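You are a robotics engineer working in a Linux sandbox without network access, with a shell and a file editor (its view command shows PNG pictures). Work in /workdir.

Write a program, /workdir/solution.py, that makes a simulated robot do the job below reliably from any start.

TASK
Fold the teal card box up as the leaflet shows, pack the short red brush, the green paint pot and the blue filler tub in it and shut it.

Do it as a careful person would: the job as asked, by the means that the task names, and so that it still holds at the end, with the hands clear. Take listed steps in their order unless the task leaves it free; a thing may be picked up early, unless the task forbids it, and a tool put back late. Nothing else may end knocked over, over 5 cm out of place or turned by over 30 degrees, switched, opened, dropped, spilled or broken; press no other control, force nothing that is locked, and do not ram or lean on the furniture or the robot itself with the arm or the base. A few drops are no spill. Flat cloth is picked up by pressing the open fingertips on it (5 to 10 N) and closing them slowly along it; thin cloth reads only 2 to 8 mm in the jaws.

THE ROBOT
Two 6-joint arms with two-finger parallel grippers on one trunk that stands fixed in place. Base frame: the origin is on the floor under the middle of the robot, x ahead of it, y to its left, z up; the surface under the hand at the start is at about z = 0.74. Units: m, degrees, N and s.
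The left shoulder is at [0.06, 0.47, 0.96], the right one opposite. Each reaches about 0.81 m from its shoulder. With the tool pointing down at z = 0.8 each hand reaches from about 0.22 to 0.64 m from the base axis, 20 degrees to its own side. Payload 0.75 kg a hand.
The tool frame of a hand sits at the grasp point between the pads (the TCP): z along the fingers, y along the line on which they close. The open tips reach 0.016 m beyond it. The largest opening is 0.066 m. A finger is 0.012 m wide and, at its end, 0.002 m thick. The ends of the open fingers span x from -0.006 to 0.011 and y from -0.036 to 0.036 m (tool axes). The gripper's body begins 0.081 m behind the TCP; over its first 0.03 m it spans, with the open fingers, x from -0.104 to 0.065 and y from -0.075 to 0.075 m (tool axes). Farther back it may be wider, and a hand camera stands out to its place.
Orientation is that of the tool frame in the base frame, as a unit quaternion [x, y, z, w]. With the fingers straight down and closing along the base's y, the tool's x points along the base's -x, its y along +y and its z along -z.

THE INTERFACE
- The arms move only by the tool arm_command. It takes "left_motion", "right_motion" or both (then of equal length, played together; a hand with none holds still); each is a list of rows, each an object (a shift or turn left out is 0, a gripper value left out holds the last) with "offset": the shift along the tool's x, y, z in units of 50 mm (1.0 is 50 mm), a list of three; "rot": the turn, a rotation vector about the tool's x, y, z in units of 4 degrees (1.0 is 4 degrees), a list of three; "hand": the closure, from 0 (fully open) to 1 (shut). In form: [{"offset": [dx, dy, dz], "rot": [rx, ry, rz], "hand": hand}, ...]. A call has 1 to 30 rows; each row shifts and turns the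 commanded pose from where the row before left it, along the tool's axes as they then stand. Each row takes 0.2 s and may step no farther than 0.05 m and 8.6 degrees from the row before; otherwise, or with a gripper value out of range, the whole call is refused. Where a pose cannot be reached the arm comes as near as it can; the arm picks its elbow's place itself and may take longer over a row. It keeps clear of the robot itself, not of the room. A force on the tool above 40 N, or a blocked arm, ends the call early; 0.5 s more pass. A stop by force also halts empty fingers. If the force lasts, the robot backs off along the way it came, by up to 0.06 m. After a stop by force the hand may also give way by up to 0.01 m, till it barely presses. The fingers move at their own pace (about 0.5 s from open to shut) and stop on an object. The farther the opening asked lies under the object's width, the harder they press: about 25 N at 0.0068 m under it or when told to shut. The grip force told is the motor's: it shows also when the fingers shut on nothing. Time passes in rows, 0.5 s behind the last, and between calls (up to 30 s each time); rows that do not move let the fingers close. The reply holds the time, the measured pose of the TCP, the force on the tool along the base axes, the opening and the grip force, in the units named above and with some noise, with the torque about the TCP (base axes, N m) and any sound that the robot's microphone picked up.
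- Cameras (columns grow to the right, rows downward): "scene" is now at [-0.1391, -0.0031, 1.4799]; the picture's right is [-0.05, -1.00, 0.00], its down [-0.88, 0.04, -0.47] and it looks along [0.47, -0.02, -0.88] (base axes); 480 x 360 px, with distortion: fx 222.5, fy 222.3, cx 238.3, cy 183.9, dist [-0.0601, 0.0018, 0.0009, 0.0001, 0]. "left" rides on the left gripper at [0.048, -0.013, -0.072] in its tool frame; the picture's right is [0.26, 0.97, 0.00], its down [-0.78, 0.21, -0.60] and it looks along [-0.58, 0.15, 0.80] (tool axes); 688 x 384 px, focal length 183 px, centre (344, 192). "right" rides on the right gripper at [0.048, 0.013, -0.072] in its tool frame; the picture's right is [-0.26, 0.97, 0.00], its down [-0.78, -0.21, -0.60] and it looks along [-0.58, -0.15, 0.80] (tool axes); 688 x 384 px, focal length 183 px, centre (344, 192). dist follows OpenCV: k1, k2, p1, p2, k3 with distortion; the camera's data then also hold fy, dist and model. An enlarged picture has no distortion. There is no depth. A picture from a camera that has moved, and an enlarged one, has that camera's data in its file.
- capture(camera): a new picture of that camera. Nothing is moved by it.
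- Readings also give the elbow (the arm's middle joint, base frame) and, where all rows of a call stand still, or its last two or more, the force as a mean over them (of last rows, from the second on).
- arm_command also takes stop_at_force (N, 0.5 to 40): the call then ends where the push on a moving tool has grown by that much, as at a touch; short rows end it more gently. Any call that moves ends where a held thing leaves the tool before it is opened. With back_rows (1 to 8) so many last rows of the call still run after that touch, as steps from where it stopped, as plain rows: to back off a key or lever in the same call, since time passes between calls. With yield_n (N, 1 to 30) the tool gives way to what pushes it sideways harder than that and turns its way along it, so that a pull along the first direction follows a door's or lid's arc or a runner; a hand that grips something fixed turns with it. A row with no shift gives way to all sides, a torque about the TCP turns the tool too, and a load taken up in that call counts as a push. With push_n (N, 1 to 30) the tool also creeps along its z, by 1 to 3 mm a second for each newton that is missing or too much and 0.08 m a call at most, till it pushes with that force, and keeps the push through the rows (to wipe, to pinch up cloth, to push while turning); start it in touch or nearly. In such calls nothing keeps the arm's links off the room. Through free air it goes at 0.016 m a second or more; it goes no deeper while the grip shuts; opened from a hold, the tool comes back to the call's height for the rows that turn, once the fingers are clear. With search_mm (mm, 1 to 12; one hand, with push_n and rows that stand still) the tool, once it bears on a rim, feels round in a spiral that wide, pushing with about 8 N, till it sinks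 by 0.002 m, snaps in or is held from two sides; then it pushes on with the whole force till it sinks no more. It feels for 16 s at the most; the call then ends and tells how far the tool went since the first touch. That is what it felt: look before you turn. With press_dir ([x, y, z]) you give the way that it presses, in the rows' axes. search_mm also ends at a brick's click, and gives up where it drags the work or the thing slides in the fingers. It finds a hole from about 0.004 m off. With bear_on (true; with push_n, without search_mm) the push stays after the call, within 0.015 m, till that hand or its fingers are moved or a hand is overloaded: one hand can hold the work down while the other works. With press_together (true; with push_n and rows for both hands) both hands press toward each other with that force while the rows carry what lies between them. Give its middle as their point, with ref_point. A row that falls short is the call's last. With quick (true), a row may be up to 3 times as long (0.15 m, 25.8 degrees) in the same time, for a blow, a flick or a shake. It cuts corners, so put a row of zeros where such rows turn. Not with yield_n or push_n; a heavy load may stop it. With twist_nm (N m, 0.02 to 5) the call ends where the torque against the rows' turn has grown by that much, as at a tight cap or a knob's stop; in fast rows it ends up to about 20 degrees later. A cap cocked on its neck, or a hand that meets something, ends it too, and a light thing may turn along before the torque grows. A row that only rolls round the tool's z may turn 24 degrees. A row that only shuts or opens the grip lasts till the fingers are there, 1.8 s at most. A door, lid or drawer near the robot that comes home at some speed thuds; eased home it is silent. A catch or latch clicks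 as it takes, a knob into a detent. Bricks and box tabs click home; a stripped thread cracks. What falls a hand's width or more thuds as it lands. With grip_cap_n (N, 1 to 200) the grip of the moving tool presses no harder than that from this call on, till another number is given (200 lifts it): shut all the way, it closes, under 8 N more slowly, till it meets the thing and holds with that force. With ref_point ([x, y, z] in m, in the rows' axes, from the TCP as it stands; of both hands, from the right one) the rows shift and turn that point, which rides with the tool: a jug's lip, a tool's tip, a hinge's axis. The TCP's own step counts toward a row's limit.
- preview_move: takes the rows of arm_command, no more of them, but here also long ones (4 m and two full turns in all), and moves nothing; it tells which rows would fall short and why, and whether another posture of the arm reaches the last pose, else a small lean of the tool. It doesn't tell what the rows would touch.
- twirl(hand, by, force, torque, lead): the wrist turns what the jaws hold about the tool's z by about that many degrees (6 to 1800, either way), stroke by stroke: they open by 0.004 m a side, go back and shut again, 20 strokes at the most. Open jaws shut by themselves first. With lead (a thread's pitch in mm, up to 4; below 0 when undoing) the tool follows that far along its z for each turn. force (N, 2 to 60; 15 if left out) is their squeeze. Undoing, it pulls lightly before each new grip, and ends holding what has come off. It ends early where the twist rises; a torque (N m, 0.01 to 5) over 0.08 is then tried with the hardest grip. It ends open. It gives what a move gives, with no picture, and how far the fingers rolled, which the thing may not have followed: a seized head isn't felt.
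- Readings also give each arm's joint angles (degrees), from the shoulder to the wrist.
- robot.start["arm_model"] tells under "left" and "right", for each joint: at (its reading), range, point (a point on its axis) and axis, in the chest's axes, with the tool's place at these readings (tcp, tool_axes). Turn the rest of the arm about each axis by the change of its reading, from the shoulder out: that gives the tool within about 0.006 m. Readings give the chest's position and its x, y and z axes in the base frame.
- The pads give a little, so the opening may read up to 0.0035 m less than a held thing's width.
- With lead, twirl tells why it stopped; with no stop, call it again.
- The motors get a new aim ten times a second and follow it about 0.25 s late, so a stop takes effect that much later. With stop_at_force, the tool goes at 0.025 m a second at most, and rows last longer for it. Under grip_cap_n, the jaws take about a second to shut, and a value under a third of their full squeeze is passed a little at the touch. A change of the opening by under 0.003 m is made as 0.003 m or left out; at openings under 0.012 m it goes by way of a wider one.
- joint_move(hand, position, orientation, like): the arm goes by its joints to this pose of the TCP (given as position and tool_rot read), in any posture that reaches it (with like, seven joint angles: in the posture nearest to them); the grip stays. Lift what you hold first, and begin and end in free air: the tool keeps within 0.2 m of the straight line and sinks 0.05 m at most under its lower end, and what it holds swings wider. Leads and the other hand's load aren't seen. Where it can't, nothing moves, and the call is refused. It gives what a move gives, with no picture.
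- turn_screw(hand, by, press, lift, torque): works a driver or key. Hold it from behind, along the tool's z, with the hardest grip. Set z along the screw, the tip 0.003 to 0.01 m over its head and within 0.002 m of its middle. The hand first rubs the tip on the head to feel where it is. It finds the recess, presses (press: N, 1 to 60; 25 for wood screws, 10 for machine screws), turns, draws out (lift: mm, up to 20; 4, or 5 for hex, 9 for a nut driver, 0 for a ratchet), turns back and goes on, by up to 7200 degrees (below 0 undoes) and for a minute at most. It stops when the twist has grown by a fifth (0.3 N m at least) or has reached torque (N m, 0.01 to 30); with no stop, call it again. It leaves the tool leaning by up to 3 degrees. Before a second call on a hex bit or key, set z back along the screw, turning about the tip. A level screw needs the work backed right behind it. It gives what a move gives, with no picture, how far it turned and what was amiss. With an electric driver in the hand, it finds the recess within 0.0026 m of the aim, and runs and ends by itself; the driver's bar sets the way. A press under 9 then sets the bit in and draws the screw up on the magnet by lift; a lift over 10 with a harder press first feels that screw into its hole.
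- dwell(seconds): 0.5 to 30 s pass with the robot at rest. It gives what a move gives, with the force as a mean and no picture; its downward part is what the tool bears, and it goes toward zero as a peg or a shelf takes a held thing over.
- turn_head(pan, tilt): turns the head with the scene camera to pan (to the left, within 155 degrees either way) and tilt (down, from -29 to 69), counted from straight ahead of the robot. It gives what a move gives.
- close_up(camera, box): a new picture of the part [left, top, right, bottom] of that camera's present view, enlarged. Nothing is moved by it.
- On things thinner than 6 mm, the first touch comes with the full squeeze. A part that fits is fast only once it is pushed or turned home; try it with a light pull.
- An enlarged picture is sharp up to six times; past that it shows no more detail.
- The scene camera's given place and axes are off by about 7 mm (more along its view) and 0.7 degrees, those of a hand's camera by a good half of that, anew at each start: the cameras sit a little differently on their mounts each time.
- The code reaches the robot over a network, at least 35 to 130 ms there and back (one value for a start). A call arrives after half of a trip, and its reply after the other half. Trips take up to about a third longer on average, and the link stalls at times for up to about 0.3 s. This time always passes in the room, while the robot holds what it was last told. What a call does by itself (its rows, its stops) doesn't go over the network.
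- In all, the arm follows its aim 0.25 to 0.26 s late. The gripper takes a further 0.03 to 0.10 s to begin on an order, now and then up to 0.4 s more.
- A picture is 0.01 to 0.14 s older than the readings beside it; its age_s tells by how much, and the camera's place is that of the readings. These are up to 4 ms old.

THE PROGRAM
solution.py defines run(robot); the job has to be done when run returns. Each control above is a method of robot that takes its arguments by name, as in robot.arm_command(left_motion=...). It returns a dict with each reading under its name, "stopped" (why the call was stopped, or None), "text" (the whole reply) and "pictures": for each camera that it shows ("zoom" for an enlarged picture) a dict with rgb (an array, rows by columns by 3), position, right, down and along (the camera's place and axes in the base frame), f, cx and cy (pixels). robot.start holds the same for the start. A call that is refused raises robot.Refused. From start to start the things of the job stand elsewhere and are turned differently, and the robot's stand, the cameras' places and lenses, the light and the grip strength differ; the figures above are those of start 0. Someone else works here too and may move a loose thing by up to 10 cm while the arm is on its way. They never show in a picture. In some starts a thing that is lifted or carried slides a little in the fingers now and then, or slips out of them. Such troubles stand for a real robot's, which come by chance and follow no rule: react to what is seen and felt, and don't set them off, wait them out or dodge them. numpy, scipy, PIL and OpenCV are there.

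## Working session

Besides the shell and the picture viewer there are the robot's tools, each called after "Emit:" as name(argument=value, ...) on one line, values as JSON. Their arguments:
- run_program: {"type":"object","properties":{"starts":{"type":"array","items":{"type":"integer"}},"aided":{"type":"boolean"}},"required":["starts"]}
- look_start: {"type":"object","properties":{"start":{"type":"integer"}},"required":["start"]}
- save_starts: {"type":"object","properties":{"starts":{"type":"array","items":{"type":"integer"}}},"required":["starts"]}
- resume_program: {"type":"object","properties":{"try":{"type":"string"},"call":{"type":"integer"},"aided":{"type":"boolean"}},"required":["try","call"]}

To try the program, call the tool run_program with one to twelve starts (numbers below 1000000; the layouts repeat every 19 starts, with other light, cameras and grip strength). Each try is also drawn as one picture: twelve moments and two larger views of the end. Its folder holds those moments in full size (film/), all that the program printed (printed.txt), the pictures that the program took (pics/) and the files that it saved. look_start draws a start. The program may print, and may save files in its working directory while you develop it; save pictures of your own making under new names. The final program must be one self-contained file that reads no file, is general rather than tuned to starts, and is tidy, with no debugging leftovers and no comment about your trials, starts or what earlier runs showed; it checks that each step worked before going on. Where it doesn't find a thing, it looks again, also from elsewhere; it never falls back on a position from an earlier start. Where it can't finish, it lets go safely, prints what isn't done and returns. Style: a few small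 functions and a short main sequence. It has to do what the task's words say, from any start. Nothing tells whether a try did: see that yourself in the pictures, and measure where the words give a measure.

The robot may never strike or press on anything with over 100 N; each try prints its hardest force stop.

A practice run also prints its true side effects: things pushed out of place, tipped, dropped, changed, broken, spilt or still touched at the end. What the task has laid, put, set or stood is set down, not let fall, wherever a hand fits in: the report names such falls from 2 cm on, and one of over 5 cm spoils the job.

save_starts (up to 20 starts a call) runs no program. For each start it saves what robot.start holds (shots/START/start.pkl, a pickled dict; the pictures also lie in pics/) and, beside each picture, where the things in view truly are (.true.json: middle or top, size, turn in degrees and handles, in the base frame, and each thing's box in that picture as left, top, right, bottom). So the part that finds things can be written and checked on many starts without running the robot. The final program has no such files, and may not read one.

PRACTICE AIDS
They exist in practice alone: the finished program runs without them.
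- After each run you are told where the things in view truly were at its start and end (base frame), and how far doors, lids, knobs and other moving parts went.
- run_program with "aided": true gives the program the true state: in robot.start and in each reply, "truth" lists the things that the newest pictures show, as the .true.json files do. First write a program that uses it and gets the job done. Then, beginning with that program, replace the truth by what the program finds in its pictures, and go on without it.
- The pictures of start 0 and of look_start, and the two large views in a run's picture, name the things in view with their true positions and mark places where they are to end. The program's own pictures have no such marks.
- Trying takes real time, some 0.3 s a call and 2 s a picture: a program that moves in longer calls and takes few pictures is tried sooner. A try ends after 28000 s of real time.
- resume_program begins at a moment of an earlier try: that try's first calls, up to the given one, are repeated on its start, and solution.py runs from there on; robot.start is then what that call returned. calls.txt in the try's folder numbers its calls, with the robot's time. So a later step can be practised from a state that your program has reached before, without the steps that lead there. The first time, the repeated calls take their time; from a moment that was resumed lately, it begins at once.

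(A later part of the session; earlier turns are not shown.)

```bash
cd /workdir && wc -l src/* && cat src/f_ops.py
```

```text
  112 src/a_geo.py
  114 src/b_box.py
  226 src/c_vis.py
  238 src/d_arm.py
  116 src/e_look.py
  374 src/f_ops.py
  208 src/g_job.py
  103 src/x_dev.py
 1491 total
# ---------------------------------------------------------------- hand movements

class Fork:
    """Poses of an open hand astride a crease, given by one fingertip in the crease's frame."""

    def __init__(self, box, name, camera, along=0, tilt=0, finger=1):
        self.box, self.name, self.along, self.tilt, self.finger = box, name, along, tilt, finger
        self.outer = np.sign(self.frame[:3, 1] @ camera)

    @property
    def frame(self):
        return self.box.crease(self.name) @ pose(self.along * Y)

    def at(self, x, z, lean, gap, fx=0, fz=0):
        tip = np.array([0, self.finger * self.outer * gap / 2, 0])
        floor = (2 + (gap + 2) * (self.finger < 0)) * sin(lean) + 5 * sin(self.tilt) - 0.4
        hand = pose((x, 0, max(z, floor)), turn(Y, lean) @ turn(X, -self.outer * self.tilt)) @ aim(0, -Z, self.outer * X)
        return Step(self.frame @ hand @ pose(-tip), gap, self.frame[:3, :3] @ (fx, 0, fz), tip)

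    def on_edge(self, length, angle, lean, gap, inward=0, along=0, overlap=0):
        """The fingertip at the edge of a panel bent by an angle, or past the edge by an overlap."""
        R = turn(-Y, angle)
        x, _, z = R @ (length, 0, -CARD / 2) - turn(-Y, max(angle, 90 - lean)) @ X * overlap
        fx, _, fz = R @ (-inward, 0, along)
        return self.at(x, z, lean, gap, fx, fz)

    def tip_of(self, arm):
        return apply(inv(self.frame) @ arm.T, (0, self.finger * self.outer * arm.gap / 2, 0))[::2]

    def angle_of(self, arm):
        return heading(self.tip_of(arm)) + np.degrees(CARD / 2 / np.linalg.norm(self.tip_of(arm)))


class Holder:
    """A hand that keeps the box on the table."""

    def __init__(self, arm, T, force):
        self.arm, self.T, self.force = arm, T, force

    def step(self, share=1):
        return Step(self.T, None, -share * self.force * Z)

    def against(self, arm, steps):
        """Hold against the other hand's sideways push while it takes its steps."""
        def counter(step):
            push = -0.7 * step.force * [1, 1, 0]
            lever = (apply(step.T, step.at) - self.T[:3, 3]) * [1, 1, 0]
            return Step(self.T, None, push - self.force * Z, twist=np.cross(lever, push))
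        play({arm: steps, self.arm: [counter(step) for step in steps]})


class Hands(Workplace):
    """The movements that the job is made of."""

    def hover(self, arm, T, gap):
        """Come over a pose given in the box's frame, and see that the box hasn't been moved meanwhile."""
        before = self.box.T
        arm.travel(before @ raised(T, 62 - T[2, 3]), gap)
        self.look()
        if distance(before, self.box.T) > 15:
            raise Trouble('the box has been moved')
        return self.box.T @ T

    def pin(self, arm, u, v, tilt, force=25, gap=58, swing=0):
        """Press the box down with two fingertips."""
        hand = aim((0, 0, CARD + 5 * sin(tilt)), (0, -arm.side * sin(tilt), -cos(tilt)), arm.side * X)
        T = self.hover(arm, pose((u, v, 0), turn(Z, swing)) @ hand, gap)
        holder, above = Holder(arm, T, force), raised(T, 15)
        arm.follow([Step(P) for P in line(arm.goal, above, 15) + line(above, T, 5)]
                   + [holder.step(share) for share in np.linspace(0, 1, 5)])
        self.rep('pinned', arm, '-')  #dev
        return holder

    def haul(self, holders, to):
        """Drag the flat blank along by the fingertips that pin it."""
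        paths = {}
        for holder in holders:
            poses = [P @ inv(self.box.T) @ holder.T for P in line(self.box.T, to, 10, 2)]
            pull = 0.45 * holder.force * unit(poses[-1][:3, 3] - holder.T[:3, 3])
            holder.T = poses[-1]
            paths[holder.arm] = [Step(T, None, pull - holder.force * Z) for T in poses + poses[-1:] * 2] + [holder.step()] * 2
        play(paths)
        self.box.T = to
        self.look()
        self.rep('hauled', holders[-1].arm, '-')  #dev

    def fetch(self, to):
        """Drag the blank to a station: the right hand brings it near, and it takes both to turn it."""
        yaw, holders = heading(self.box.T[:3, 0]), []
        if abs(self.box.T[1, 3] - to[1, 3]) > 25 or not self.box.is_at(to, 90, 4):
            holders.append(self.pin(self.R, np.clip(10 - 1.2 * yaw, 10, 50), -185, 0, 15, 50, -yaw))
            nearer = on_table(to[0, 3] + max(0, -3 * (yaw + 8)), to[1, 3], yaw)
            if distance(self.box.T, nearer) > 25:
                self.haul(holders, nearer)
        holders.append(self.pin(self.L, 0, *((109, 25, 9) if holders else (10, 33, 12)), 50, -yaw))
        for _ in range(3):
            if not self.box.is_at(to, 5, 2 if len(holders) > 1 else 5):
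                self.haul(holders, to)

    def grip_wall(self, arm, name, camera, inset=0, radius=26, along=0, tilt=0):
        x, _, z = turn(-Y, self.box.angle[name]) @ (radius, 0, inset)
        T = self.hover(arm, inv(self.box.T) @ Fork(self.box, name, camera, along, tilt).at(x, z, 0, 0).T, 30)
        arm.follow([Step(P) for P in line(arm.goal, T, 10)] + [Step(T, 0)] * 3)
        self.rep('gripped', arm, name)  #dev
        if arm.gap < 1 or arm.gap > 14:
            raise Trouble(f'the {name} is not between the fingers')
        return Holder(arm, T, 8)

    def grip_front(self):
        return self.grip_wall(self.L, 'front wall', -X, 3.3, 20)

    def slide(self, grip, to):
        """Move the box by the wall that is gripped."""
        T = to @ inv(self.box.T) @ grip.T
        grip.arm.follow([grip.step(0)] + [Step(P) for P in line(grip.T, T, 12, 3)] + [Step(T)] * 2)
        grip.T, self.box.T = T, to

    def break_in(self, holder, arm, fork):
        """Lift a flat panel a little by friction: the fingertip pushes on its edge and carries it up."""
        def lifting(angle, share, reach=0):
            return fork.on_edge(length + reach, angle, 8, 62, push * share, min(0.5 + angle / 30, 1) * share * 250 / length)
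        length = extent(fork.name)
        for push in 15, 18, 21:
            arm.go(fork.at(length + 5, 22, 8, 62).T)
            arm.follow([fork.at(length + 5, z, 8, 62, 0, -down) for z, down in keyed((18, 0), (4, 4, 0), (1, 0, 1), (2, 0, 5))])
            holder.against(arm, [fork.at(length + x, 0, 8, 62, -inward, -down) for x, inward, down in
                                 keyed((5, 0, 5), (4, 0, 7, 5), (4, 0, push, 3))])
            self.rep('touch', arm, fork.name)  #dev
            holder.against(arm, [lifting(angle, 1) for angle in range(2, 22, 3)])
            self.rep(f'up {fork.angle_of(arm):.0f} {fork.tip_of(arm)}', arm, fork.name)  #dev
            caught = np.linalg.norm(fork.tip_of(arm)) > length - 9
            top = 20 + caught * np.clip(27 - fork.angle_of(arm), 0, 15)
            holder.against(arm, [lifting(*key) for key in keyed((20, 1), (4, top, 1), (12, top, 1))] * int(caught)
                           + [lifting(top, *key) for key in keyed((0.5, 0), (2, 0, 2), (2, 0, 14))])
            self.box.angle[fork.name] = 8 * caught
            self.look(20)
            self.rep('off', arm, fork.name)  #dev
            if caught:
                return
        raise Trouble('the fingertip slips off the edge')

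    def sweep(self, holder, arm, fork, top, overlap, lean, hold):
        """Get a fingertip under a panel's edge, fold the panel over, and hold it there while the crease sets."""
        length = extent(fork.name)

        def behind(angle, along):
            return fork.on_edge(length, angle, lean, 24, 0, along, overlap)
        arm.go(fork.at(length + 7, 6, 8, 60).T, gap=60, step=8)
        holder.against(arm, [fork.at(x, 0, 8, 60, -inward, -down) for x, inward, down in
                             keyed((length + 7, 0, 1), (2, length + 6, 0, 2), (4, length - 3, 6, 1))])
        self.rep('under', arm, fork.name)  #dev
        holder.against(arm, [fork.on_edge(length, *key) for key in keyed(
            (12, 8, 60, 7, 2, 6), (4, 30, 8, 60, 4, 4, overlap), (4, 55, 10, 50, 2, 4, overlap),
            (5, 85, 14, 36, 0, 4.5, overlap), (10, top - 4, lean, 24, 0, 6, overlap))])
        self.box.angle[fork.name] = aimed = top - 4
        self.look(20)
        self.rep(f'top {fork.angle_of(arm):.0f}/{top:.0f}', arm, fork.name)  #dev
        for _ in range(3):
            if abs(top - fork.angle_of(arm)) > 2:
                aimed += np.clip(top - fork.angle_of(arm), -8, 12)
                holder.against(arm, [behind(aimed, 6)] * 2)
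                self.rep(f'top {fork.angle_of(arm):.0f}', arm, fork.name)  #dev
        self.robot.dwell(seconds=hold)
        holder.against(arm, [behind(*key) for key in keyed((top, 5), (7, 0.55 * top, 0))])
        arm.go(raised(arm.goal, 40))
        self.box.angle[fork.name] = 0.665 * (top - 11)

    def fold_ear(self, arm, name, radius, top=143):
        """Push an ear round its upright crease with one fingertip, low down so that its wall stays upright."""
        fork = Fork(self.box, PANELS[name][0], arm.side * Y, tilt=15)
        hinge = self.box.crease(name)[:3, 3] * [1, 1, 0] + (TABLE + 11) * Z
        inward, forward = -fork.frame[:3, 0], self.box.crease(name)[:3, 0]
        hand = fork.at(0, 0, 4, 0).T[:3, :3]
        finger = np.array([(a * (5 + 0.3 * s), b * fork.outer * (2 + 0.38 * s), -s)
                           for a in (1, -1) for b in (0, 1) for s in (0, 28)]) @ hand.T

        def behind(angle, gap, clear, force):
            along, normal = forward * cos(angle) + inward * sin(angle), inward * cos(angle) - forward * sin(angle)
            tip = hinge + min(radius, radius + 0.47 * angle) * along - normal * ((finger @ normal).max() + CARD / 2 + clear)
            at = fork.outer * gap / 2 * Y
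            return Step(pose(tip, hand) @ pose(-at), gap, force * normal, at)
        arm.travel(behind(-55, 62, 2, 0).T, 62)
        arm.follow([behind(*key) for key in keyed((-55, 62, 2, 0), (5, -10, 62, 0, 0.5), (6, 40, 44, 0, 1.2),
                                                  (6, 90, 30, 0, 1), (7, top, 24, 0, 1.5))])
        self.rep('top', arm, name, PANELS[name][0])  #dev
        self.robot.dwell(seconds=7)
        arm.follow([behind(*key) for key in keyed((top, 24, 0, 1), (7, 75, 24, 3, 0))])
        arm.go(raised(arm.goal, 45))
        self.box.angle[name] = 0.665 * (top - 11)

    def slip_under(self, grip, arm, fork, length, tipping):
        """Tip the box by the wall that is gripped, and put a fingertip under the edge that rises."""
        level, steps = self.box.T, [fork.at(x, 3, 40, 62) for x in np.linspace(length + 14, length - 8, 6)]
        arm.travel(steps[0].T, 62)
        self.slide(grip, level @ tipping)
        self.rep('tipped', grip.arm, fork.name)  #dev
        arm.follow(steps)
        self.slide(grip, level)
        self.rep('under', arm, fork.name)  #dev

    def stand_up(self, holder, arm, fork, length, hold, top, rest):
        """Raise a wall by the far edge of the panels that hang on it, pushing lightly so that they stay straight."""
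        rows, lift = int(length / 25) + 2, 250 / length
        holder.against(arm, [fork.on_edge(length, angle, lean, 62, *more) for angle, lean, *more in keyed(
            (700 / length, 40, 1, 0.5 * lift, 12), (rows, 25, 40, 0.7 * lift, lift, 12),
            (rows, 50, 40, 0, 0.7 * lift, 12), (rows + 3, top, 25, 0, lift, 24))])
        self.rep('stand', arm, fork.name)  #dev
        self.robot.dwell(seconds=hold)
        holder.against(arm, [fork.on_edge(length, angle, 25, 62, 0, along, overlap) for angle, along, overlap in
                             keyed((top, lift, 24), (rows, rest, 0, 10), (3, rest, 0, -12), (2, rest + 4, 0, -25))])
        self.box.angle[fork.name] = 42

    def roll_over(self, holder, arm):
        """Stand the front wall up and roll its inner wall over the ears, one finger leading and one backing the wall."""
        fork, start = Fork(self.box, 'front wall', -X, finger=-1), self.box.angle['front wall']

        def behind(r, angle, gap, force):
            R = turn(-Y, angle)
            (x, _, z), (fx, _, fz) = R @ (r, 0, -CARD / 2 - 2), R @ Z * force
            return fork.at(x, z, 20, gap, fx, fz)

        def rolled(bend, radius, lean, force):
            R = turn(-Y, 90 + bend)
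            x, _, z = 45.3 * Z + turn(-Y, min(bend / 2, 70)) @ Z * 6.7 + R @ (radius, 0, -CARD / 2 - 2 * max(cos(bend), 0))
            gap = (2 - x) * cos(lean) + max(0, (z - 47) * sin(lean), (2 - x) * sin(lean) ** 2) if bend >= 90 else 60 - bend * 0.2
            fx, _, fz = R @ Z * force
            return fork.at(x, z, lean, gap, fx * (bend < 90), fz)

        def squeezing(lean, down, shut=0):
            step = fork.at(-7, 14, lean, 8.6, 0, -down)
            step.gap = shut
            return step
        arm.travel(fork.at(97 * cos(start) + 16, 97 * sin(start) - 9, 20, 30).T, 30, height=120)
        holder.against(arm, [behind(*key) for key in keyed((92, start - 4, 30, 0), (4, 88, start + 13, 40, 0.5), (7, 88, 90, 60, 2.5))])
        self.rep('upright', arm, *FRONT)  #dev
        K = keyed((0, 36, 20, 4), (7, 45, 36, 20, 6), (7, 90, 35, 20, 5), (7, 135, 33, 6, 5), (3, 152, 33, -4, 4), (3, 170, 33, -4, 2))
        for a, b in (1, 8), (8, 15), (15, 22), (22, 25), (25, 28):
            holder.against(arm, [rolled(*key) for key in K[a:b]])
            self.rep(f'roll {K[b - 1][0]}', arm, *FRONT)  #dev
        holder.against(arm, [squeezing(0, 2)] * 4)
        self.rep('squeezed', arm, *FRONT)  #dev
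        for lean, down in (-12, 12), (-16, 14), (-20, 16), (-20, 20):
            if arm.clicks < 2:
                arm.follow([squeezing(*key) for key in keyed((4, 4), (4, 4, down), (8, lean, down), (4, 0, 8))])
                self.rep(f'rocked {lean}', arm, *FRONT)  #dev
        gap = 30 if arm.clicks else 66
        arm.follow([fork.at(x, z, 0, opening) for x, z, opening in keyed((-7, 14, 9), (5, 9 - gap, 14, gap), (5, 9 - gap, 90, gap))])
        self.rep('out', arm, *FRONT)  #dev
        self.box.angle.update({'front wall': 90, 'wall top': 80, 'inner wall': 100})

    def astride(self, arm, wall, lid, reach, u, down=0, squeeze=0):
        """One fingertip on the lid, u from its middle, and the other lower down beside the wing on that side."""
        out, tilt = -arm.side, (-4 if arm.side > 0 else np.interp(wall + lid, (90, 155), (50, 38)))
        top = self.box.T @ pose((0, -86.5, CARD / 2), turn(X, 180 - wall)) @ pose(45 * Y, turn(X, -lid))
        slant, lean = turn(X, wall + lid + tilt - 180), turn(Y, out * 22)
        R = lean @ slant if arm.side > 0 else slant @ lean
        hand = pose((out * u, reach, CARD / 2 + 5 * abs(slant[1, 2])), R) @ aim(0, -Z, X) @ pose(out * 33 * Y)
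        return Step(top @ hand, 66, top[:3, :3] @ (-out * squeeze, 0, -down), out * 33 * Y * np.sign(squeeze - 0.1))

    def press_lid(self, arms, *keys):
        """Take hands astride the lid through keys of its angle, their u, their push and their squeeze."""
        play({arm: [self.astride(arm, 90, lid, 100, *more) for lid, *more in keyed(*keys)] for arm in arms})
        self.box.angle.update({'back wall': 90, 'lid': keyed(*keys)[-1][0]})
        self.rep(f'lid {keys[-1]}', arms[-1], *LID)  #dev

    def swing_lid(self, holder):
        """Stand the back wall up by the lid, and bring the lid forward until its wings are just over the sides."""
        R, wall, lid = self.R, self.box.angle['back wall'] - 12, min(self.box.angle['lid'], 34)
        steps = [self.astride(R, *key) for key in keyed(
            (wall, lid, 190, 52, 0), (3, wall, lid, 150, 52, 0), (5, max(60, wall), lid, 145, 52, 0.5),
            (6, 90, lid, 130, 52, 1.5), (7, 90, 34, 100, 52, 2.5))]
        R.travel(steps[0].T, 66, height=150)
        holder.against(R, steps)
        holder.arm.withdraw()
        self.box.angle.update({'back wall': 90, 'lid': 35})
        self.rep('swung', R, *LID)  #dev

    def tuck_wings(self):
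        """Squeeze the wings together with both hands, and lower the lid until they are between the sides."""
        L, R = self.L, self.R
        L.go(pose((0, 90, 20)) @ L.goal)
        self.look(20)
        ready = self.astride(L, 90, 31, 100, 54).T
        L.travel(pose((0, 160, 60)) @ ready, 66, height=200)
        L.go(pose((0, -5, 60)) @ ready, ready)
        self.press_lid((L, R), (34, 53, 1, 0), (2, 35, 44, 1, 0), (8, 38, 18, 1, 11), (1, 38, 18, 1, 11))
        span = (apply(R.T, 33 * Y) - apply(L.T, -33 * Y)) @ self.box.T[:3, 0]
        print('span', span)  #dev
        if span > 163:
            raise Trouble('the wings have not gone in')
        self.box.angle.update({'far wing': 112, 'near wing': 112})
        self.look(30)
        self.press_lid((L, R), (38, 18, 1, 11), (6, 62, 18, 2, 9), (1, 62, 18, 2, 9), (4, 64, 36, 2, 0))
        L.go(pose((-10, 0, 70)) @ L.goal, pose((-10, 160, 90)) @ L.goal)
        self.box.angle.update({'far wing': 88, 'near wing': 88})
        pic = self.look(40)
        for wing in 'far wing', 'near wing':
            measure(pic, self.box, wing, range(0, 76, 5), 400)
            if self.box.angle[wing] < 80:
                raise Trouble(f'the {wing} is outside')

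    def tuck_flap(self):
        """Push the flap back with the left fingertips while the right hand presses the lid home."""
        def prongs(v, z, push=0):
            return Step(self.box.T @ aim((0, v, z), (0, -sin(40), -cos(40)), -X), 50, -push * self.box.T[:3, 1])
        L, R = self.L, self.R
        L.travel(prongs(135, 62).T, 50, height=110)
        self.press_lid([R], (self.box.angle['lid'], 36, 2), (3, 73, 36, 3))
        self.look(30)
        L.follow([prongs(*key) for key in keyed((125, 60, 0), (3, 92, 59, 0), (4, 78.5, 59, 1.5))])
        self.rep('prongs', L, *LID)  #dev
        self.snap('prongs', (0, 50, 50), 40)  #dev
        self.press_lid([R], (73, 36, 3), (4, 80, 36, 4))
        L.follow([prongs(*key) for key in keyed((78.5, 59), (2, 92, 63), (3, 140, 75))])
        self.press_lid([R], (80, 36, 4), (4, 90, 36, 4))
        self.robot.dwell(seconds=8)
        self.press_lid([R], (90, 36, 4), (3, 90, 38, 0), (4, 82, 42, 0))
        R.go(pose((-30, -50, 60)) @ R.goal)
        self.box.angle.update({'lid': 91, 'flap': 90})

    def grasp(self, thing, farthest):
        """A thing's pose, turned as the left hand best takes it, and how far that hand leans to keep its wrist near."""
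        walls = apply(self.box.T, rim(PANELS['base'][3])[:, :3])[:, :2]
        near = [(other.spine(other.T), other.width / 2) for other in self.things if other is not thing] + [(walls, 5)]

        def cost(choice):
            T, nod = choice
            room = min(np.linalg.norm(thing.low_parts(T, nod) - points, axis=-1).min() - radius for points, radius in near)
            return 5 * self.L.overreach(T @ thing.hold(nod)) - min(room, 22) + abs(heading(T[:3, 0])) / 20 + nod / 3
        yaws = [(heading(thing.T[:3, 0]) + 110) % 180 - 110] if thing.long else range(-100, 61, 20)
        nods = np.interp(max(thing.T[0, 3], farthest), (380, 480), (0, 20)), 28, 38
        return min([(on_table(*thing.T[:2, 3], yaw), nod) for yaw in yaws for nod in nods], key=cost)

    def reach_for(self, thing, farthest):
        """Bring the open left hand over a thing, following it if it has been moved."""
        for _ in range(4):
            T, nod = self.grasp(thing, farthest)
            self.L.travel(raised(T @ pose(-1.5 * nod * thing.long * X) @ thing.hold(nod), 55), 66)
            seen = thing.find(self.L.picture(), T[:2, 3], 170)
            print('hand sees', thing.name, None if seen is None else difference(thing.T, seen)[[0, 1, 5]], 'yaw', heading(T[:3, 0]), 'nod', nod)  #dev
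            if seen is None:
                return T, nod
            swung, thing.T = (heading(seen[:3, 0]) - heading(T[:3, 0]) + 90) % 180 - 90, seen
            if distance(T, seen) < 15 and abs(swung * thing.long) < 15:
                return pose(seen[:3, 3], turn(Z, swung * thing.long) @ T[:3, :3]), nod
        raise Trouble(f'the {thing.name} does not stay put')

    def carry(self, thing, T, nod, to):
        """Pick a thing up, take it along just over what is in between, and set it down."""
        def holding():
            return thing.width - 12 < L.gap < thing.width + 3
        L, start, end, box = self.L, T @ thing.hold(nod), to @ thing.hold(nod), self.box.T
        into_box = to[2, 3] > TABLE + 1
        height = 51 if into_box else 42
        L.go(raised(start, 45), start, gap=thing.opening, step=12)
        L.follow([Step(start, 0)] * 4)
        self.rep('grip', L, '-')  #dev
        try:
            if holding():
                L.go(raised(start, height), raised(end, height), step=20)
            if holding() and into_box:
                self.look()
                L.go(raised(self.box.T @ inv(box) @ end, height))
        finally:
            if holding():
                spot = raised(L.goal, end[2, 3] - L.goal[2, 3])
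                L.follow([Step(P) for P in line(L.goal, raised(spot, 8), 15) + line(raised(spot, 8), spot, 3)])
            thing.set_down = holding()
            self.rep('down', L, '-')  #dev
            L.follow([Step(L.goal, thing.width + 14)] * 3 + [Step(raised(L.goal, h)) for h in (5, 15, 35, 55)])


FRONT = ('front wall', 'wall top', 'inner wall', 'far front ear', 'near front ear', 'far side', 'near side')  #dev
LID = ('back wall', 'lid', 'flap', 'far wing', 'near wing')  #dev
```

```bash
cd /workdir && cat src/g_job.py src/x_dev.py && cat mk
```

```text
# ---------------------------------------------------------------- the job

# Where the box stands for a step: the least x, the least distance from the table's near edge, y and yaw.
STATIONS = {'far side': (322, 85, -70, -5), 'near side': (394, 148, -70, -5), 'front': (355, 90, -25, -5),
            'back': (362, 90, 10, 0), 'far wing': (330, 85, 85, 0), 'near wing': (381, 135, 95, 0),
            'flap': (381, 135, 95, 0), 'packing': (345, 88, 10, 0), 'lid': (335, 88, -10, -14)}

# How a panel is folded up from the table: the left hand's pin, the right hand's fork and sweep, the angle
# at which the panel is to rest, and the least that will do.
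FOLDS = {'far side': ((-15, -5, 33), (-Y, -60, 16), (12, 20, 10), 86, 84),
         'near side': ((25, 55, 33), (-Y, 0, 8), (12, 20, 10), 86, 84),
         'far wing': ((0, -198, 31), (-Y, -50, 16), (10, 14, 4), 62, 45),
         'near wing': ((10, -196, 31), (-Y, 50, 8), (10, 14, 4), 62, 45),
         'flap': ((13, -178, 30), (-X, 0, 0), (10, 20, 10), 86, 72)}

# Postures over the blank in which the hands' cameras are used: u, v, height, lean, nod and yaw.
VIEWS = [(0, 30, 70, 25, 10, 0), (0, 50, 90, 20, 10, -70), (0, 30, 60, 0, 0, 0), (40, 30, 90, 20, 0, 70), (0, 20, 90, 10, -20, 0)]


class Job(Hands):
    def station(self, name):
        """Where a step is done; a near panel that is to be lifted ends either well on the table or well past its edge."""
        least, margin, y, yaw = STATIONS[name]
        overhangs = margin > 100 and least < self.near + margin - 32
        return on_table(least if overhangs else max(least, self.near + margin), y, yaw)

    def bring(self, name):
        """Move the box to a station, by a wall if it has one."""
        to = self.station(name)
        self.look()
        if self.box.is_at(to, 12, 4) and self.box.T[0, 3] > to[0, 3] - 7:
            return
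        if self.box.angle['front wall'] > 80:
            self.slide(self.grip_front(), to)
        elif self.box.angle['near side'] > 80:
            self.slide(self.grip_wall(self.R, 'near side', -Y), to)
        else:
            self.fetch(to)
        self.clear_hands()
        self.look()
        if not self.box.is_at(to, 25, 8):
            raise Trouble('the box has not come along')

    def in_the_way(self, thing, T, margin=0):
        """Whether a thing stands where the box comes to be, or the hand that works at its front."""
        (x, y), radius = thing.spine(T).T, thing.width / 2 + margin
        in_lane = abs(x - self.station('front')[0, 3] - 12) < 30 + radius
        return (y - radius < 196 + 1.3 * thing.height * in_lane).any()

    def parking(self, thing, slot, nod):
        """The free place out of the way that is nearest to a slot."""
        def free(T):
            spine, radius, others = thing.spine(T), thing.width / 2, [other for other in self.things if other is not thing]
            gaps = [(spine[:, None] - other.spine(other.T)) / (radius + other.width / 2 + np.array([8, 26])) for other in others]
            gaps += [(spine - other.low_parts(other.T)) / (radius + 18) for other in others if other.long]
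            return (spine[0, 0] - radius > self.near + 12 and T[1, 3] + radius < self.left - 12
                    and min(np.linalg.norm(gap, axis=-1).min() for gap in gaps) > 1 and not self.in_the_way(thing, T, 6))
        places = [on_table(x, y) for x in np.arange(max(274, 258 + 1.5 * nod), self.near + 260, 6) for y in range(200, 440, 6)]
        for T in sorted(places, key=lambda T: distance(T, slot)):
            if free(T):
                return T
        raise Trouble(f'there is no room for the {thing.name}')

    def park(self, thing):
        def act():
            slot = on_table(self.station('front')[0, 3] + 12 + 2.55 * thing.place[0], min(self.left - 40, 265))
            T, nod = self.reach_for(thing, slot[0, 3])
            self.carry(thing, T, nod, self.parking(thing, slot, nod))

        def done():
            self.find(*self.things)
            return not self.in_the_way(thing, thing.T)
        self.ensure(f'putting the {thing.name} aside', act, done)

    def prepare(self, station):
        """Put aside what is in the way, and bring the box to a station."""
        self.find(*self.things)
        for _ in range(6):
            blocking = [thing for thing in self.things if self.in_the_way(thing, thing.T)]
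            if blocking:
                self.park(max(blocking, key=lambda thing: (max(thing.T[1, 3], 150), -thing.place[0])))
        self.bring(station)

    def get_ready(self):
        def again():
            self.prepare('far side')
            self.calibrate(VIEWS[1:])
        self.get_bearings()
        self.ensure('locating the hands', lambda: self.calibrate(VIEWS[:2]), lambda: self.L.views and self.R.views)
        self.ensure('laying the blank ready', again, lambda: min(len(self.L.views), len(self.R.views)) >= 4)

    def fold(self, name):
        """Fold a panel up from the table."""
        pin, (camera, along, tilt), sweep, wanted, least = FOLDS[name]
        top = wanted / 0.665 + 11

        def act():
            nonlocal top
            self.prepare(name)
            holder, fork = self.pin(self.L, *pin), Fork(self.box, name, camera, along, min(tilt, 8))
            self.R.travel(fork.at(extent(name) + 5, 25, 8, 62).T, 62)
            if self.box.angle[name] < 6:
                self.break_in(holder, self.R, fork)
            elif self.box.angle[name] > wanted - 25:
                top = min(top + (wanted - self.box.angle[name]) / 0.665, 162)
            fork.tilt = tilt
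            self.sweep(holder, self.R, fork, top, *sweep)
        self.ensure(f'folding the {name} up', act, lambda: self.inspect(*family(name)) >= least)

    def fold_ears(self, end):
        ears = [f'{where} {end} ear' for where in (FAR, NEAR)]

        def unfolded():
            return [ear for ear in ears if self.box.angle[ear] < 72]

        def act():
            self.prepare(end)
            if end == 'front':
                self.pin(self.R, 0, -66, 28, 20, 40)
            else:
                self.L.follow([self.grip_front().step()])
            for ear in unfolded():
                self.look(20)
                self.fold_ear(*((self.L, ear, 46) if end == 'front' else (self.R, ear, 40)))

        def done():
            self.inspect(*ears)
            return not unfolded()
        self.ensure(f'folding the {end} ears in', act, done)

    def fold_front(self):
        def lift():
            self.prepare('front')
            fork = Fork(self.box, 'front wall', -X)
            self.L.travel(fork.at(111, 40, 40, 62).T, 62)
            self.slip_under(self.grip_wall(self.R, 'near side', -Y), self.L, fork, 97, about((100, 0, 0), Y, 9))
            self.R.withdraw()
            self.stand_up(self.pin(self.R, 0, -66, 28, 20, 40), self.L, fork, 97, 3, 90, 38)

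        def roll():
            self.prepare('front')
            self.roll_over(self.pin(self.R, 0, -66, 28, 20, 40), self.L)
        self.ensure('raising the front wall', lift, lambda: self.inspect('front wall') >= 25)
        self.ensure('rolling the front wall over the ears', roll, lambda: self.inspect('front wall') >= 82, 1)

    def raise_back(self):
        def act():
            self.prepare('packing')
            grip, fork = self.grip_front(), Fork(self.box, 'back wall', -X)
            self.slip_under(grip, self.R, fork, 210, about((0, 88, 0), -X, 4.5))
            self.stand_up(grip, self.R, fork, 210, 8, 98, 55)
        self.ensure('raising the back wall', act, lambda: self.inspect('back wall') >= 30)

    def pack(self, thing):
        def place():
            return self.box.T @ pose((*thing.place, CARD))

        def act():
            self.bring('packing')
            self.find(*self.things)
            self.carry(thing, *self.reach_for(thing, 0), place())

        def done():
            self.look()
            self.find(thing)
            return thing.set_down and distance(thing.T, place()) < 14
        thing.set_down = False
        self.ensure(f'packing the {thing.name}', act, done)

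    def shut(self):
        def act():
            if self.box.angle['lid'] < 55:
                grip = self.grip_wall(self.L, 'far side', -Y, 0, 30, 46, -30)
                self.slide(grip, self.station('lid'))
                self.look(30)
                self.swing_lid(grip)
                self.tuck_wings()
            else:
                self.R.travel(self.astride(self.R, 90, self.box.angle['lid'] - 10, 100, 36).T, 66, height=150)
            self.tuck_flap()

        def done():
            self.robot.dwell(seconds=10)
            self.inspect('lid', 'back wall', 'lid')
            return self.box.angle['back wall'] + self.box.angle['lid'] >= 176
        self.ensure('shutting the lid', act, done, 3)


def work(job):
    job.get_ready()
    job.fold('far side')
    job.fold('near side')
    job.fold_ears('front')
    job.fold_front()
    job.fold_ears('back')
    for name in 'far wing', 'near wing', 'flap':
        job.fold(name)
    job.raise_back()
    for thing in job.things:
        job.pack(thing)
    job.shut()


def run(robot):
    try:
        work(Job(robot))
    except (Trouble, robot.Refused) as trouble:
        print(f'Not done: {trouble}, and all that comes after it.')
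# ================= dev helpers
import pickle, base64, zlib
np.set_printoptions(precision=1,suppress=True,linewidth=200)
OUT=[]
def print(*a): OUT.append(' '.join(f'{x:.1f}' if isinstance(x,float) else str(x) for x in a)+'\n')
class Rec:
    def __init__(s,robot): s.r=robot; s.start=robot.start; s.Refused=robot.Refused; s.log=[]; s.truth={t['name']:t for t in robot.start.get('truth',[])}; s.fresh=list(s.truth); s.n=0; s.tag=''; s.time=0
    def __getattr__(s,f):
        def g(**k):
            r=getattr(s.r,f)(**k); s.n+=1; s.time=r.get('time_s',s.time)
            if r.get('truth'): s.truth.update({t['name']:t for t in r['truth']}); s.fresh=[t['name'] for t in r['truth']]
            d={a:b for a,b in r.items() if a!='pictures'}; d['pictures']={c:{a:b for a,b in p.items() if a!='rgb'} for c,p in r.get('pictures',{}).items()}; d['tag']=s.tag
            s.log.append((s.n,f,k,d))
            if r.get('stopped'): print('STOPPED',s.n,r['stopped'])
            extra=[l for l in r.get('text','').split('\n') if l and not l.startswith(('left_','right_','time_s','chest','head pan')) and 'joints allow' not in l and 'stops so far' not in l]
            if extra and f not in('capture','close_up'): print('TEXT',s.n,' '.join(extra)[:300])
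            return r
        return g
TRUE={n:'teal card box '+n.replace('far','left').replace('near','right').replace('wing','lid wing').replace('flap','lid flap') for n in list(PANELS)[1:]}
SHORT=dict(zip(list(PANELS)[1:],'F T I B L FL fS fF fB fW nS nF nB nW'.split()))
MARKS={'side':((86.5,0),(109.1,0)),'front ear':((109.8,83.4),(109,112)),'back ear':((109.8,-83),(109,-108.5)),'wing':((81.8,-213.3),(99.3,-216)),'front wall':((0,86.6),(0,109.5)),'wall top':((0,131.8),(0,135.3)),'inner wall':((0,138.5),(0,160.7)),'back wall':((0,-86.5),(0,-109.1)),'lid':((0,-131.4),(0,-213))}
def true_box(truth,fresh=None,flat=True):
    b=Box(np.eye(4)); P=[[0,0,1.4]]; Q=[truth['teal card box']['centre']]
    for n,t in TRUE.items():
        if t in truth: b.angle[n]=truth[t]['now']
    if fresh and TRUE['back wall'] not in fresh and TRUE['lid'] in fresh:
        t=truth['teal card box']; p=apply(inv(on_table(*np.array(t['centre'][:2])*1000,t['yaw']+180)),np.array(truth[TRUE['lid']]['centre'])*1000); b.angle['back wall']=heading((-86.5-p[1],p[2]-1.4))-0.65*b.angle['lid']
    for n,t in TRUE.items():
        m=MARKS.get(n.replace('far ','').replace('near ',''))
        if m and t in (fresh or truth) and ('wing' not in n or b.angle['back wall']<1) and all(TRUE[p] in (fresh or truth) for p in [PANELS[n][0]] if p!='base'):
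            for (u,v),key in zip(m,('pivot','centre')): P.append(apply(b.panel(n),(u*(-1 if 'near' in n else 1),v,1.4))); Q.append(truth[t][key])
    P,Q=np.array(P),np.array(Q)*1000
    if len(P)<4:
        t=truth['teal card box']; b.T=on_table(Q[0,0],Q[0,1],t['yaw']+180); return b
    U,_,V=np.linalg.svd((Q-Q.mean(0)).T@(P-P.mean(0))); R=U@np.diag([1,1,np.linalg.det(U@V)])@V
    b.T=pose(Q.mean(0)-R@P.mean(0),R)
    if flat: b.T=on_table(b.T[0,3],b.T[1,3],heading(R[:,0]))
    return b
def est_force(a):
    qc=a.solve(a.command,a.q)[0]; sag,play=a.slack(a.q); F,p,ax=a.chain(a.q); w=1/(play*STIFFNESS)
    return np.linalg.lstsq(np.cross(ax,F[:3,3]-p)/1000*w[:,None],STIFFNESS*(qc+sag-a.q-play*a.lead)*w,rcond=None)[0]
ITEM={'red brush':'short red brush','blue tub':'blue filler tub','green pot':'green paint pot'}
class Halt(Exception): pass
class Dev(Job):
    def __init__(s,robot):
        rec=Rec(robot); s.skip=s.count=s.depth=0; s.gauge=None
        if RESUME:
            st=pickle.loads(zlib.decompress(base64.b64decode(RESUME))); rec.n=st['n']; rec.truth={**st['truth'],**rec.truth}
            def make(C,d): o=C.__new__(C); o.__dict__.update(d); return o
            s.__dict__.update(st['job']); s.robot=rec; s.L,s.R=(make(Arm,{**st[k],'robot':rec}) for k in 'LR'); s.box=make(Box,st['box']); s.wide=make(Picture,{**st['wide'],'teal':np.zeros((360,480))})
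            s.things=things()
            for t,d in zip(s.things,st['things']): t.__dict__.update(d)
            s.skip=st['count']
        else: Job.__init__(s,rec)
    def get_bearings(s):
        if not s.skip: Job.get_bearings(s); s.gauge=None
    def ensure(s,what,act,done,tries=5):
        if s.depth==0:
            s.count+=1
            if s.count<=s.skip: return
            if s.count>STOP: raise Halt
        print('  '*s.depth+'==',s.count,what,'t',s.robot.time); s.depth+=1; s.robot.tag=f'{s.count}'
        try: Job.ensure(s,what,act,done,min(tries,TRIES))
        finally: s.depth-=1
        if s.depth==0: s.mark()
    def mark(s):
        s.robot.dwell(seconds=0.5)
        st=dict(n=s.robot.n,truth=s.robot.truth,count=s.count,job={k:getattr(s,k) for k in ('correction','near','left','gauge')},box=s.box.__dict__,things=[dict(T=t.T,set_down=t.set_down) for t in s.things],wide={k:getattr(s.wide,k) for k in ('T','f','c','k')},**{k:{x:y for x,y in a.__dict__.items() if x!='robot'} for a,k in ((s.L,'L'),(s.R,'R'))})
        pickle.dump(st,open(f'ck_{s.count}.pkl','wb'))
    def true(s,flat=True): return true_box(s.robot.truth,s.robot.fresh,flat) if 'teal card box' in s.robot.truth else None
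    def seen(s,before):
        b=s.true()
        if b is None: return
        if s.gauge is None: s.gauge=b.T@inv(s.box.T)
        d=difference(b.T,s.gauge@s.box.T)[[0,1,5]]
        if abs(d).max()>2.5 or distance(before,s.box.T)>12: print(f'[{s.robot.n}] look err',d,'moved',difference(before,s.box.T)[[0,1,5]])
    def measured(s,names):
        b=s.true(); print(f'[{s.robot.n}] measured',' '.join(f"{SHORT[n]}={s.box.angle[n]:.0f}"+(f"({b.angle[n]:.0f})" if b else '') for n in dict.fromkeys(names)),'at',s.box.T[:2,3],heading(s.box.T[:3,0]))
    def found(s,t):
        q=s.robot.truth.get(ITEM[t.name])
        if q and s.gauge is not None:
            d=(s.gauge@t.T)[:2,3]-np.array(q['centre'][:2])*1000
            if abs(d).max()>5: print(f'[{s.robot.n}] find err',t.name,d)
    def state(s,*ks):
        b=s.true(False)
        if b is None: return ''
        return f"box {b.T[:3,3]-[0,0,TABLE]} {rotvec(b.T[:3,:3])} "+' '.join(f"{SHORT[n]}={a:.0f}"+('' if TRUE[n] in s.robot.fresh else '?') for n,a in b.angle.items() if (n in ks if ks else abs(a)>1))
    def rep(s,tag,a,*ks): print(f'[{s.robot.n}] .',tag,s.state(*ks),'| gap',a.gap,'err',s.box.T[:3,:3].T@difference(a.goal,a.T)[:3],'F',(s.box.T[:3,:3].T@est_force(a)).round())
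    def snap(s,tag,P=(0,0,20),w=50):
        if not SNAPS: return
        old,s.robot.tag=s.robot.tag,tag; u,v=s.wide.pixel(apply(s.box.T,P))
        s.robot.close_up(camera='scene',box=[int(u-w),int(v-w*.75),int(u+w),int(v+w*.75)]); s.robot.tag=old
SNAPS=True; TRIES=2
def run(robot):
    d=Dev(robot)
    try: work(d); print('ALL DONE',d.state())
    except Halt: pass
    except Exception:
        import traceback; print(traceback.format_exc()[-900:])
    finally:
        print('end t',d.robot.time,'calls',d.robot.n)
        pickle.dump((d.robot.start,d.robot.log),open('log.pkl','wb'))
        open('out.txt','w').write(''.join(OUT))
#!/usr/bin/env python3
# mk STOP [runprefix stage]  |  mk final
import sys,glob,base64,zlib,pickle,py_compile,re
files=sorted(glob.glob('/workdir/src/*.py'))
if sys.argv[1]=='final':
    s=''.join(l for f in files if 'x_dev' not in f for l in open(f) if not l.rstrip().endswith('#dev')); s=re.sub(r'\n{4,}','\n\n\n',s)
else:
    s=''.join(open(f).read() for f in files); r=None
    if len(sys.argv)>2:
        f=sorted(glob.glob(f'/workdir/runs/{sys.argv[2]}*/ck_{sys.argv[3]}.pkl'))[-1]; b=open(f,'rb').read(); r=base64.b64encode(zlib.compress(b)).decode(); print(f.split('/')[-2],'call',pickle.loads(b)['n'])
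    s+=f'\nSTOP={int(sys.argv[1])}\nRESUME={r!r}\n'
open('/workdir/solution.py','w').write(s); py_compile.compile('/workdir/solution.py',doraise=True)
```

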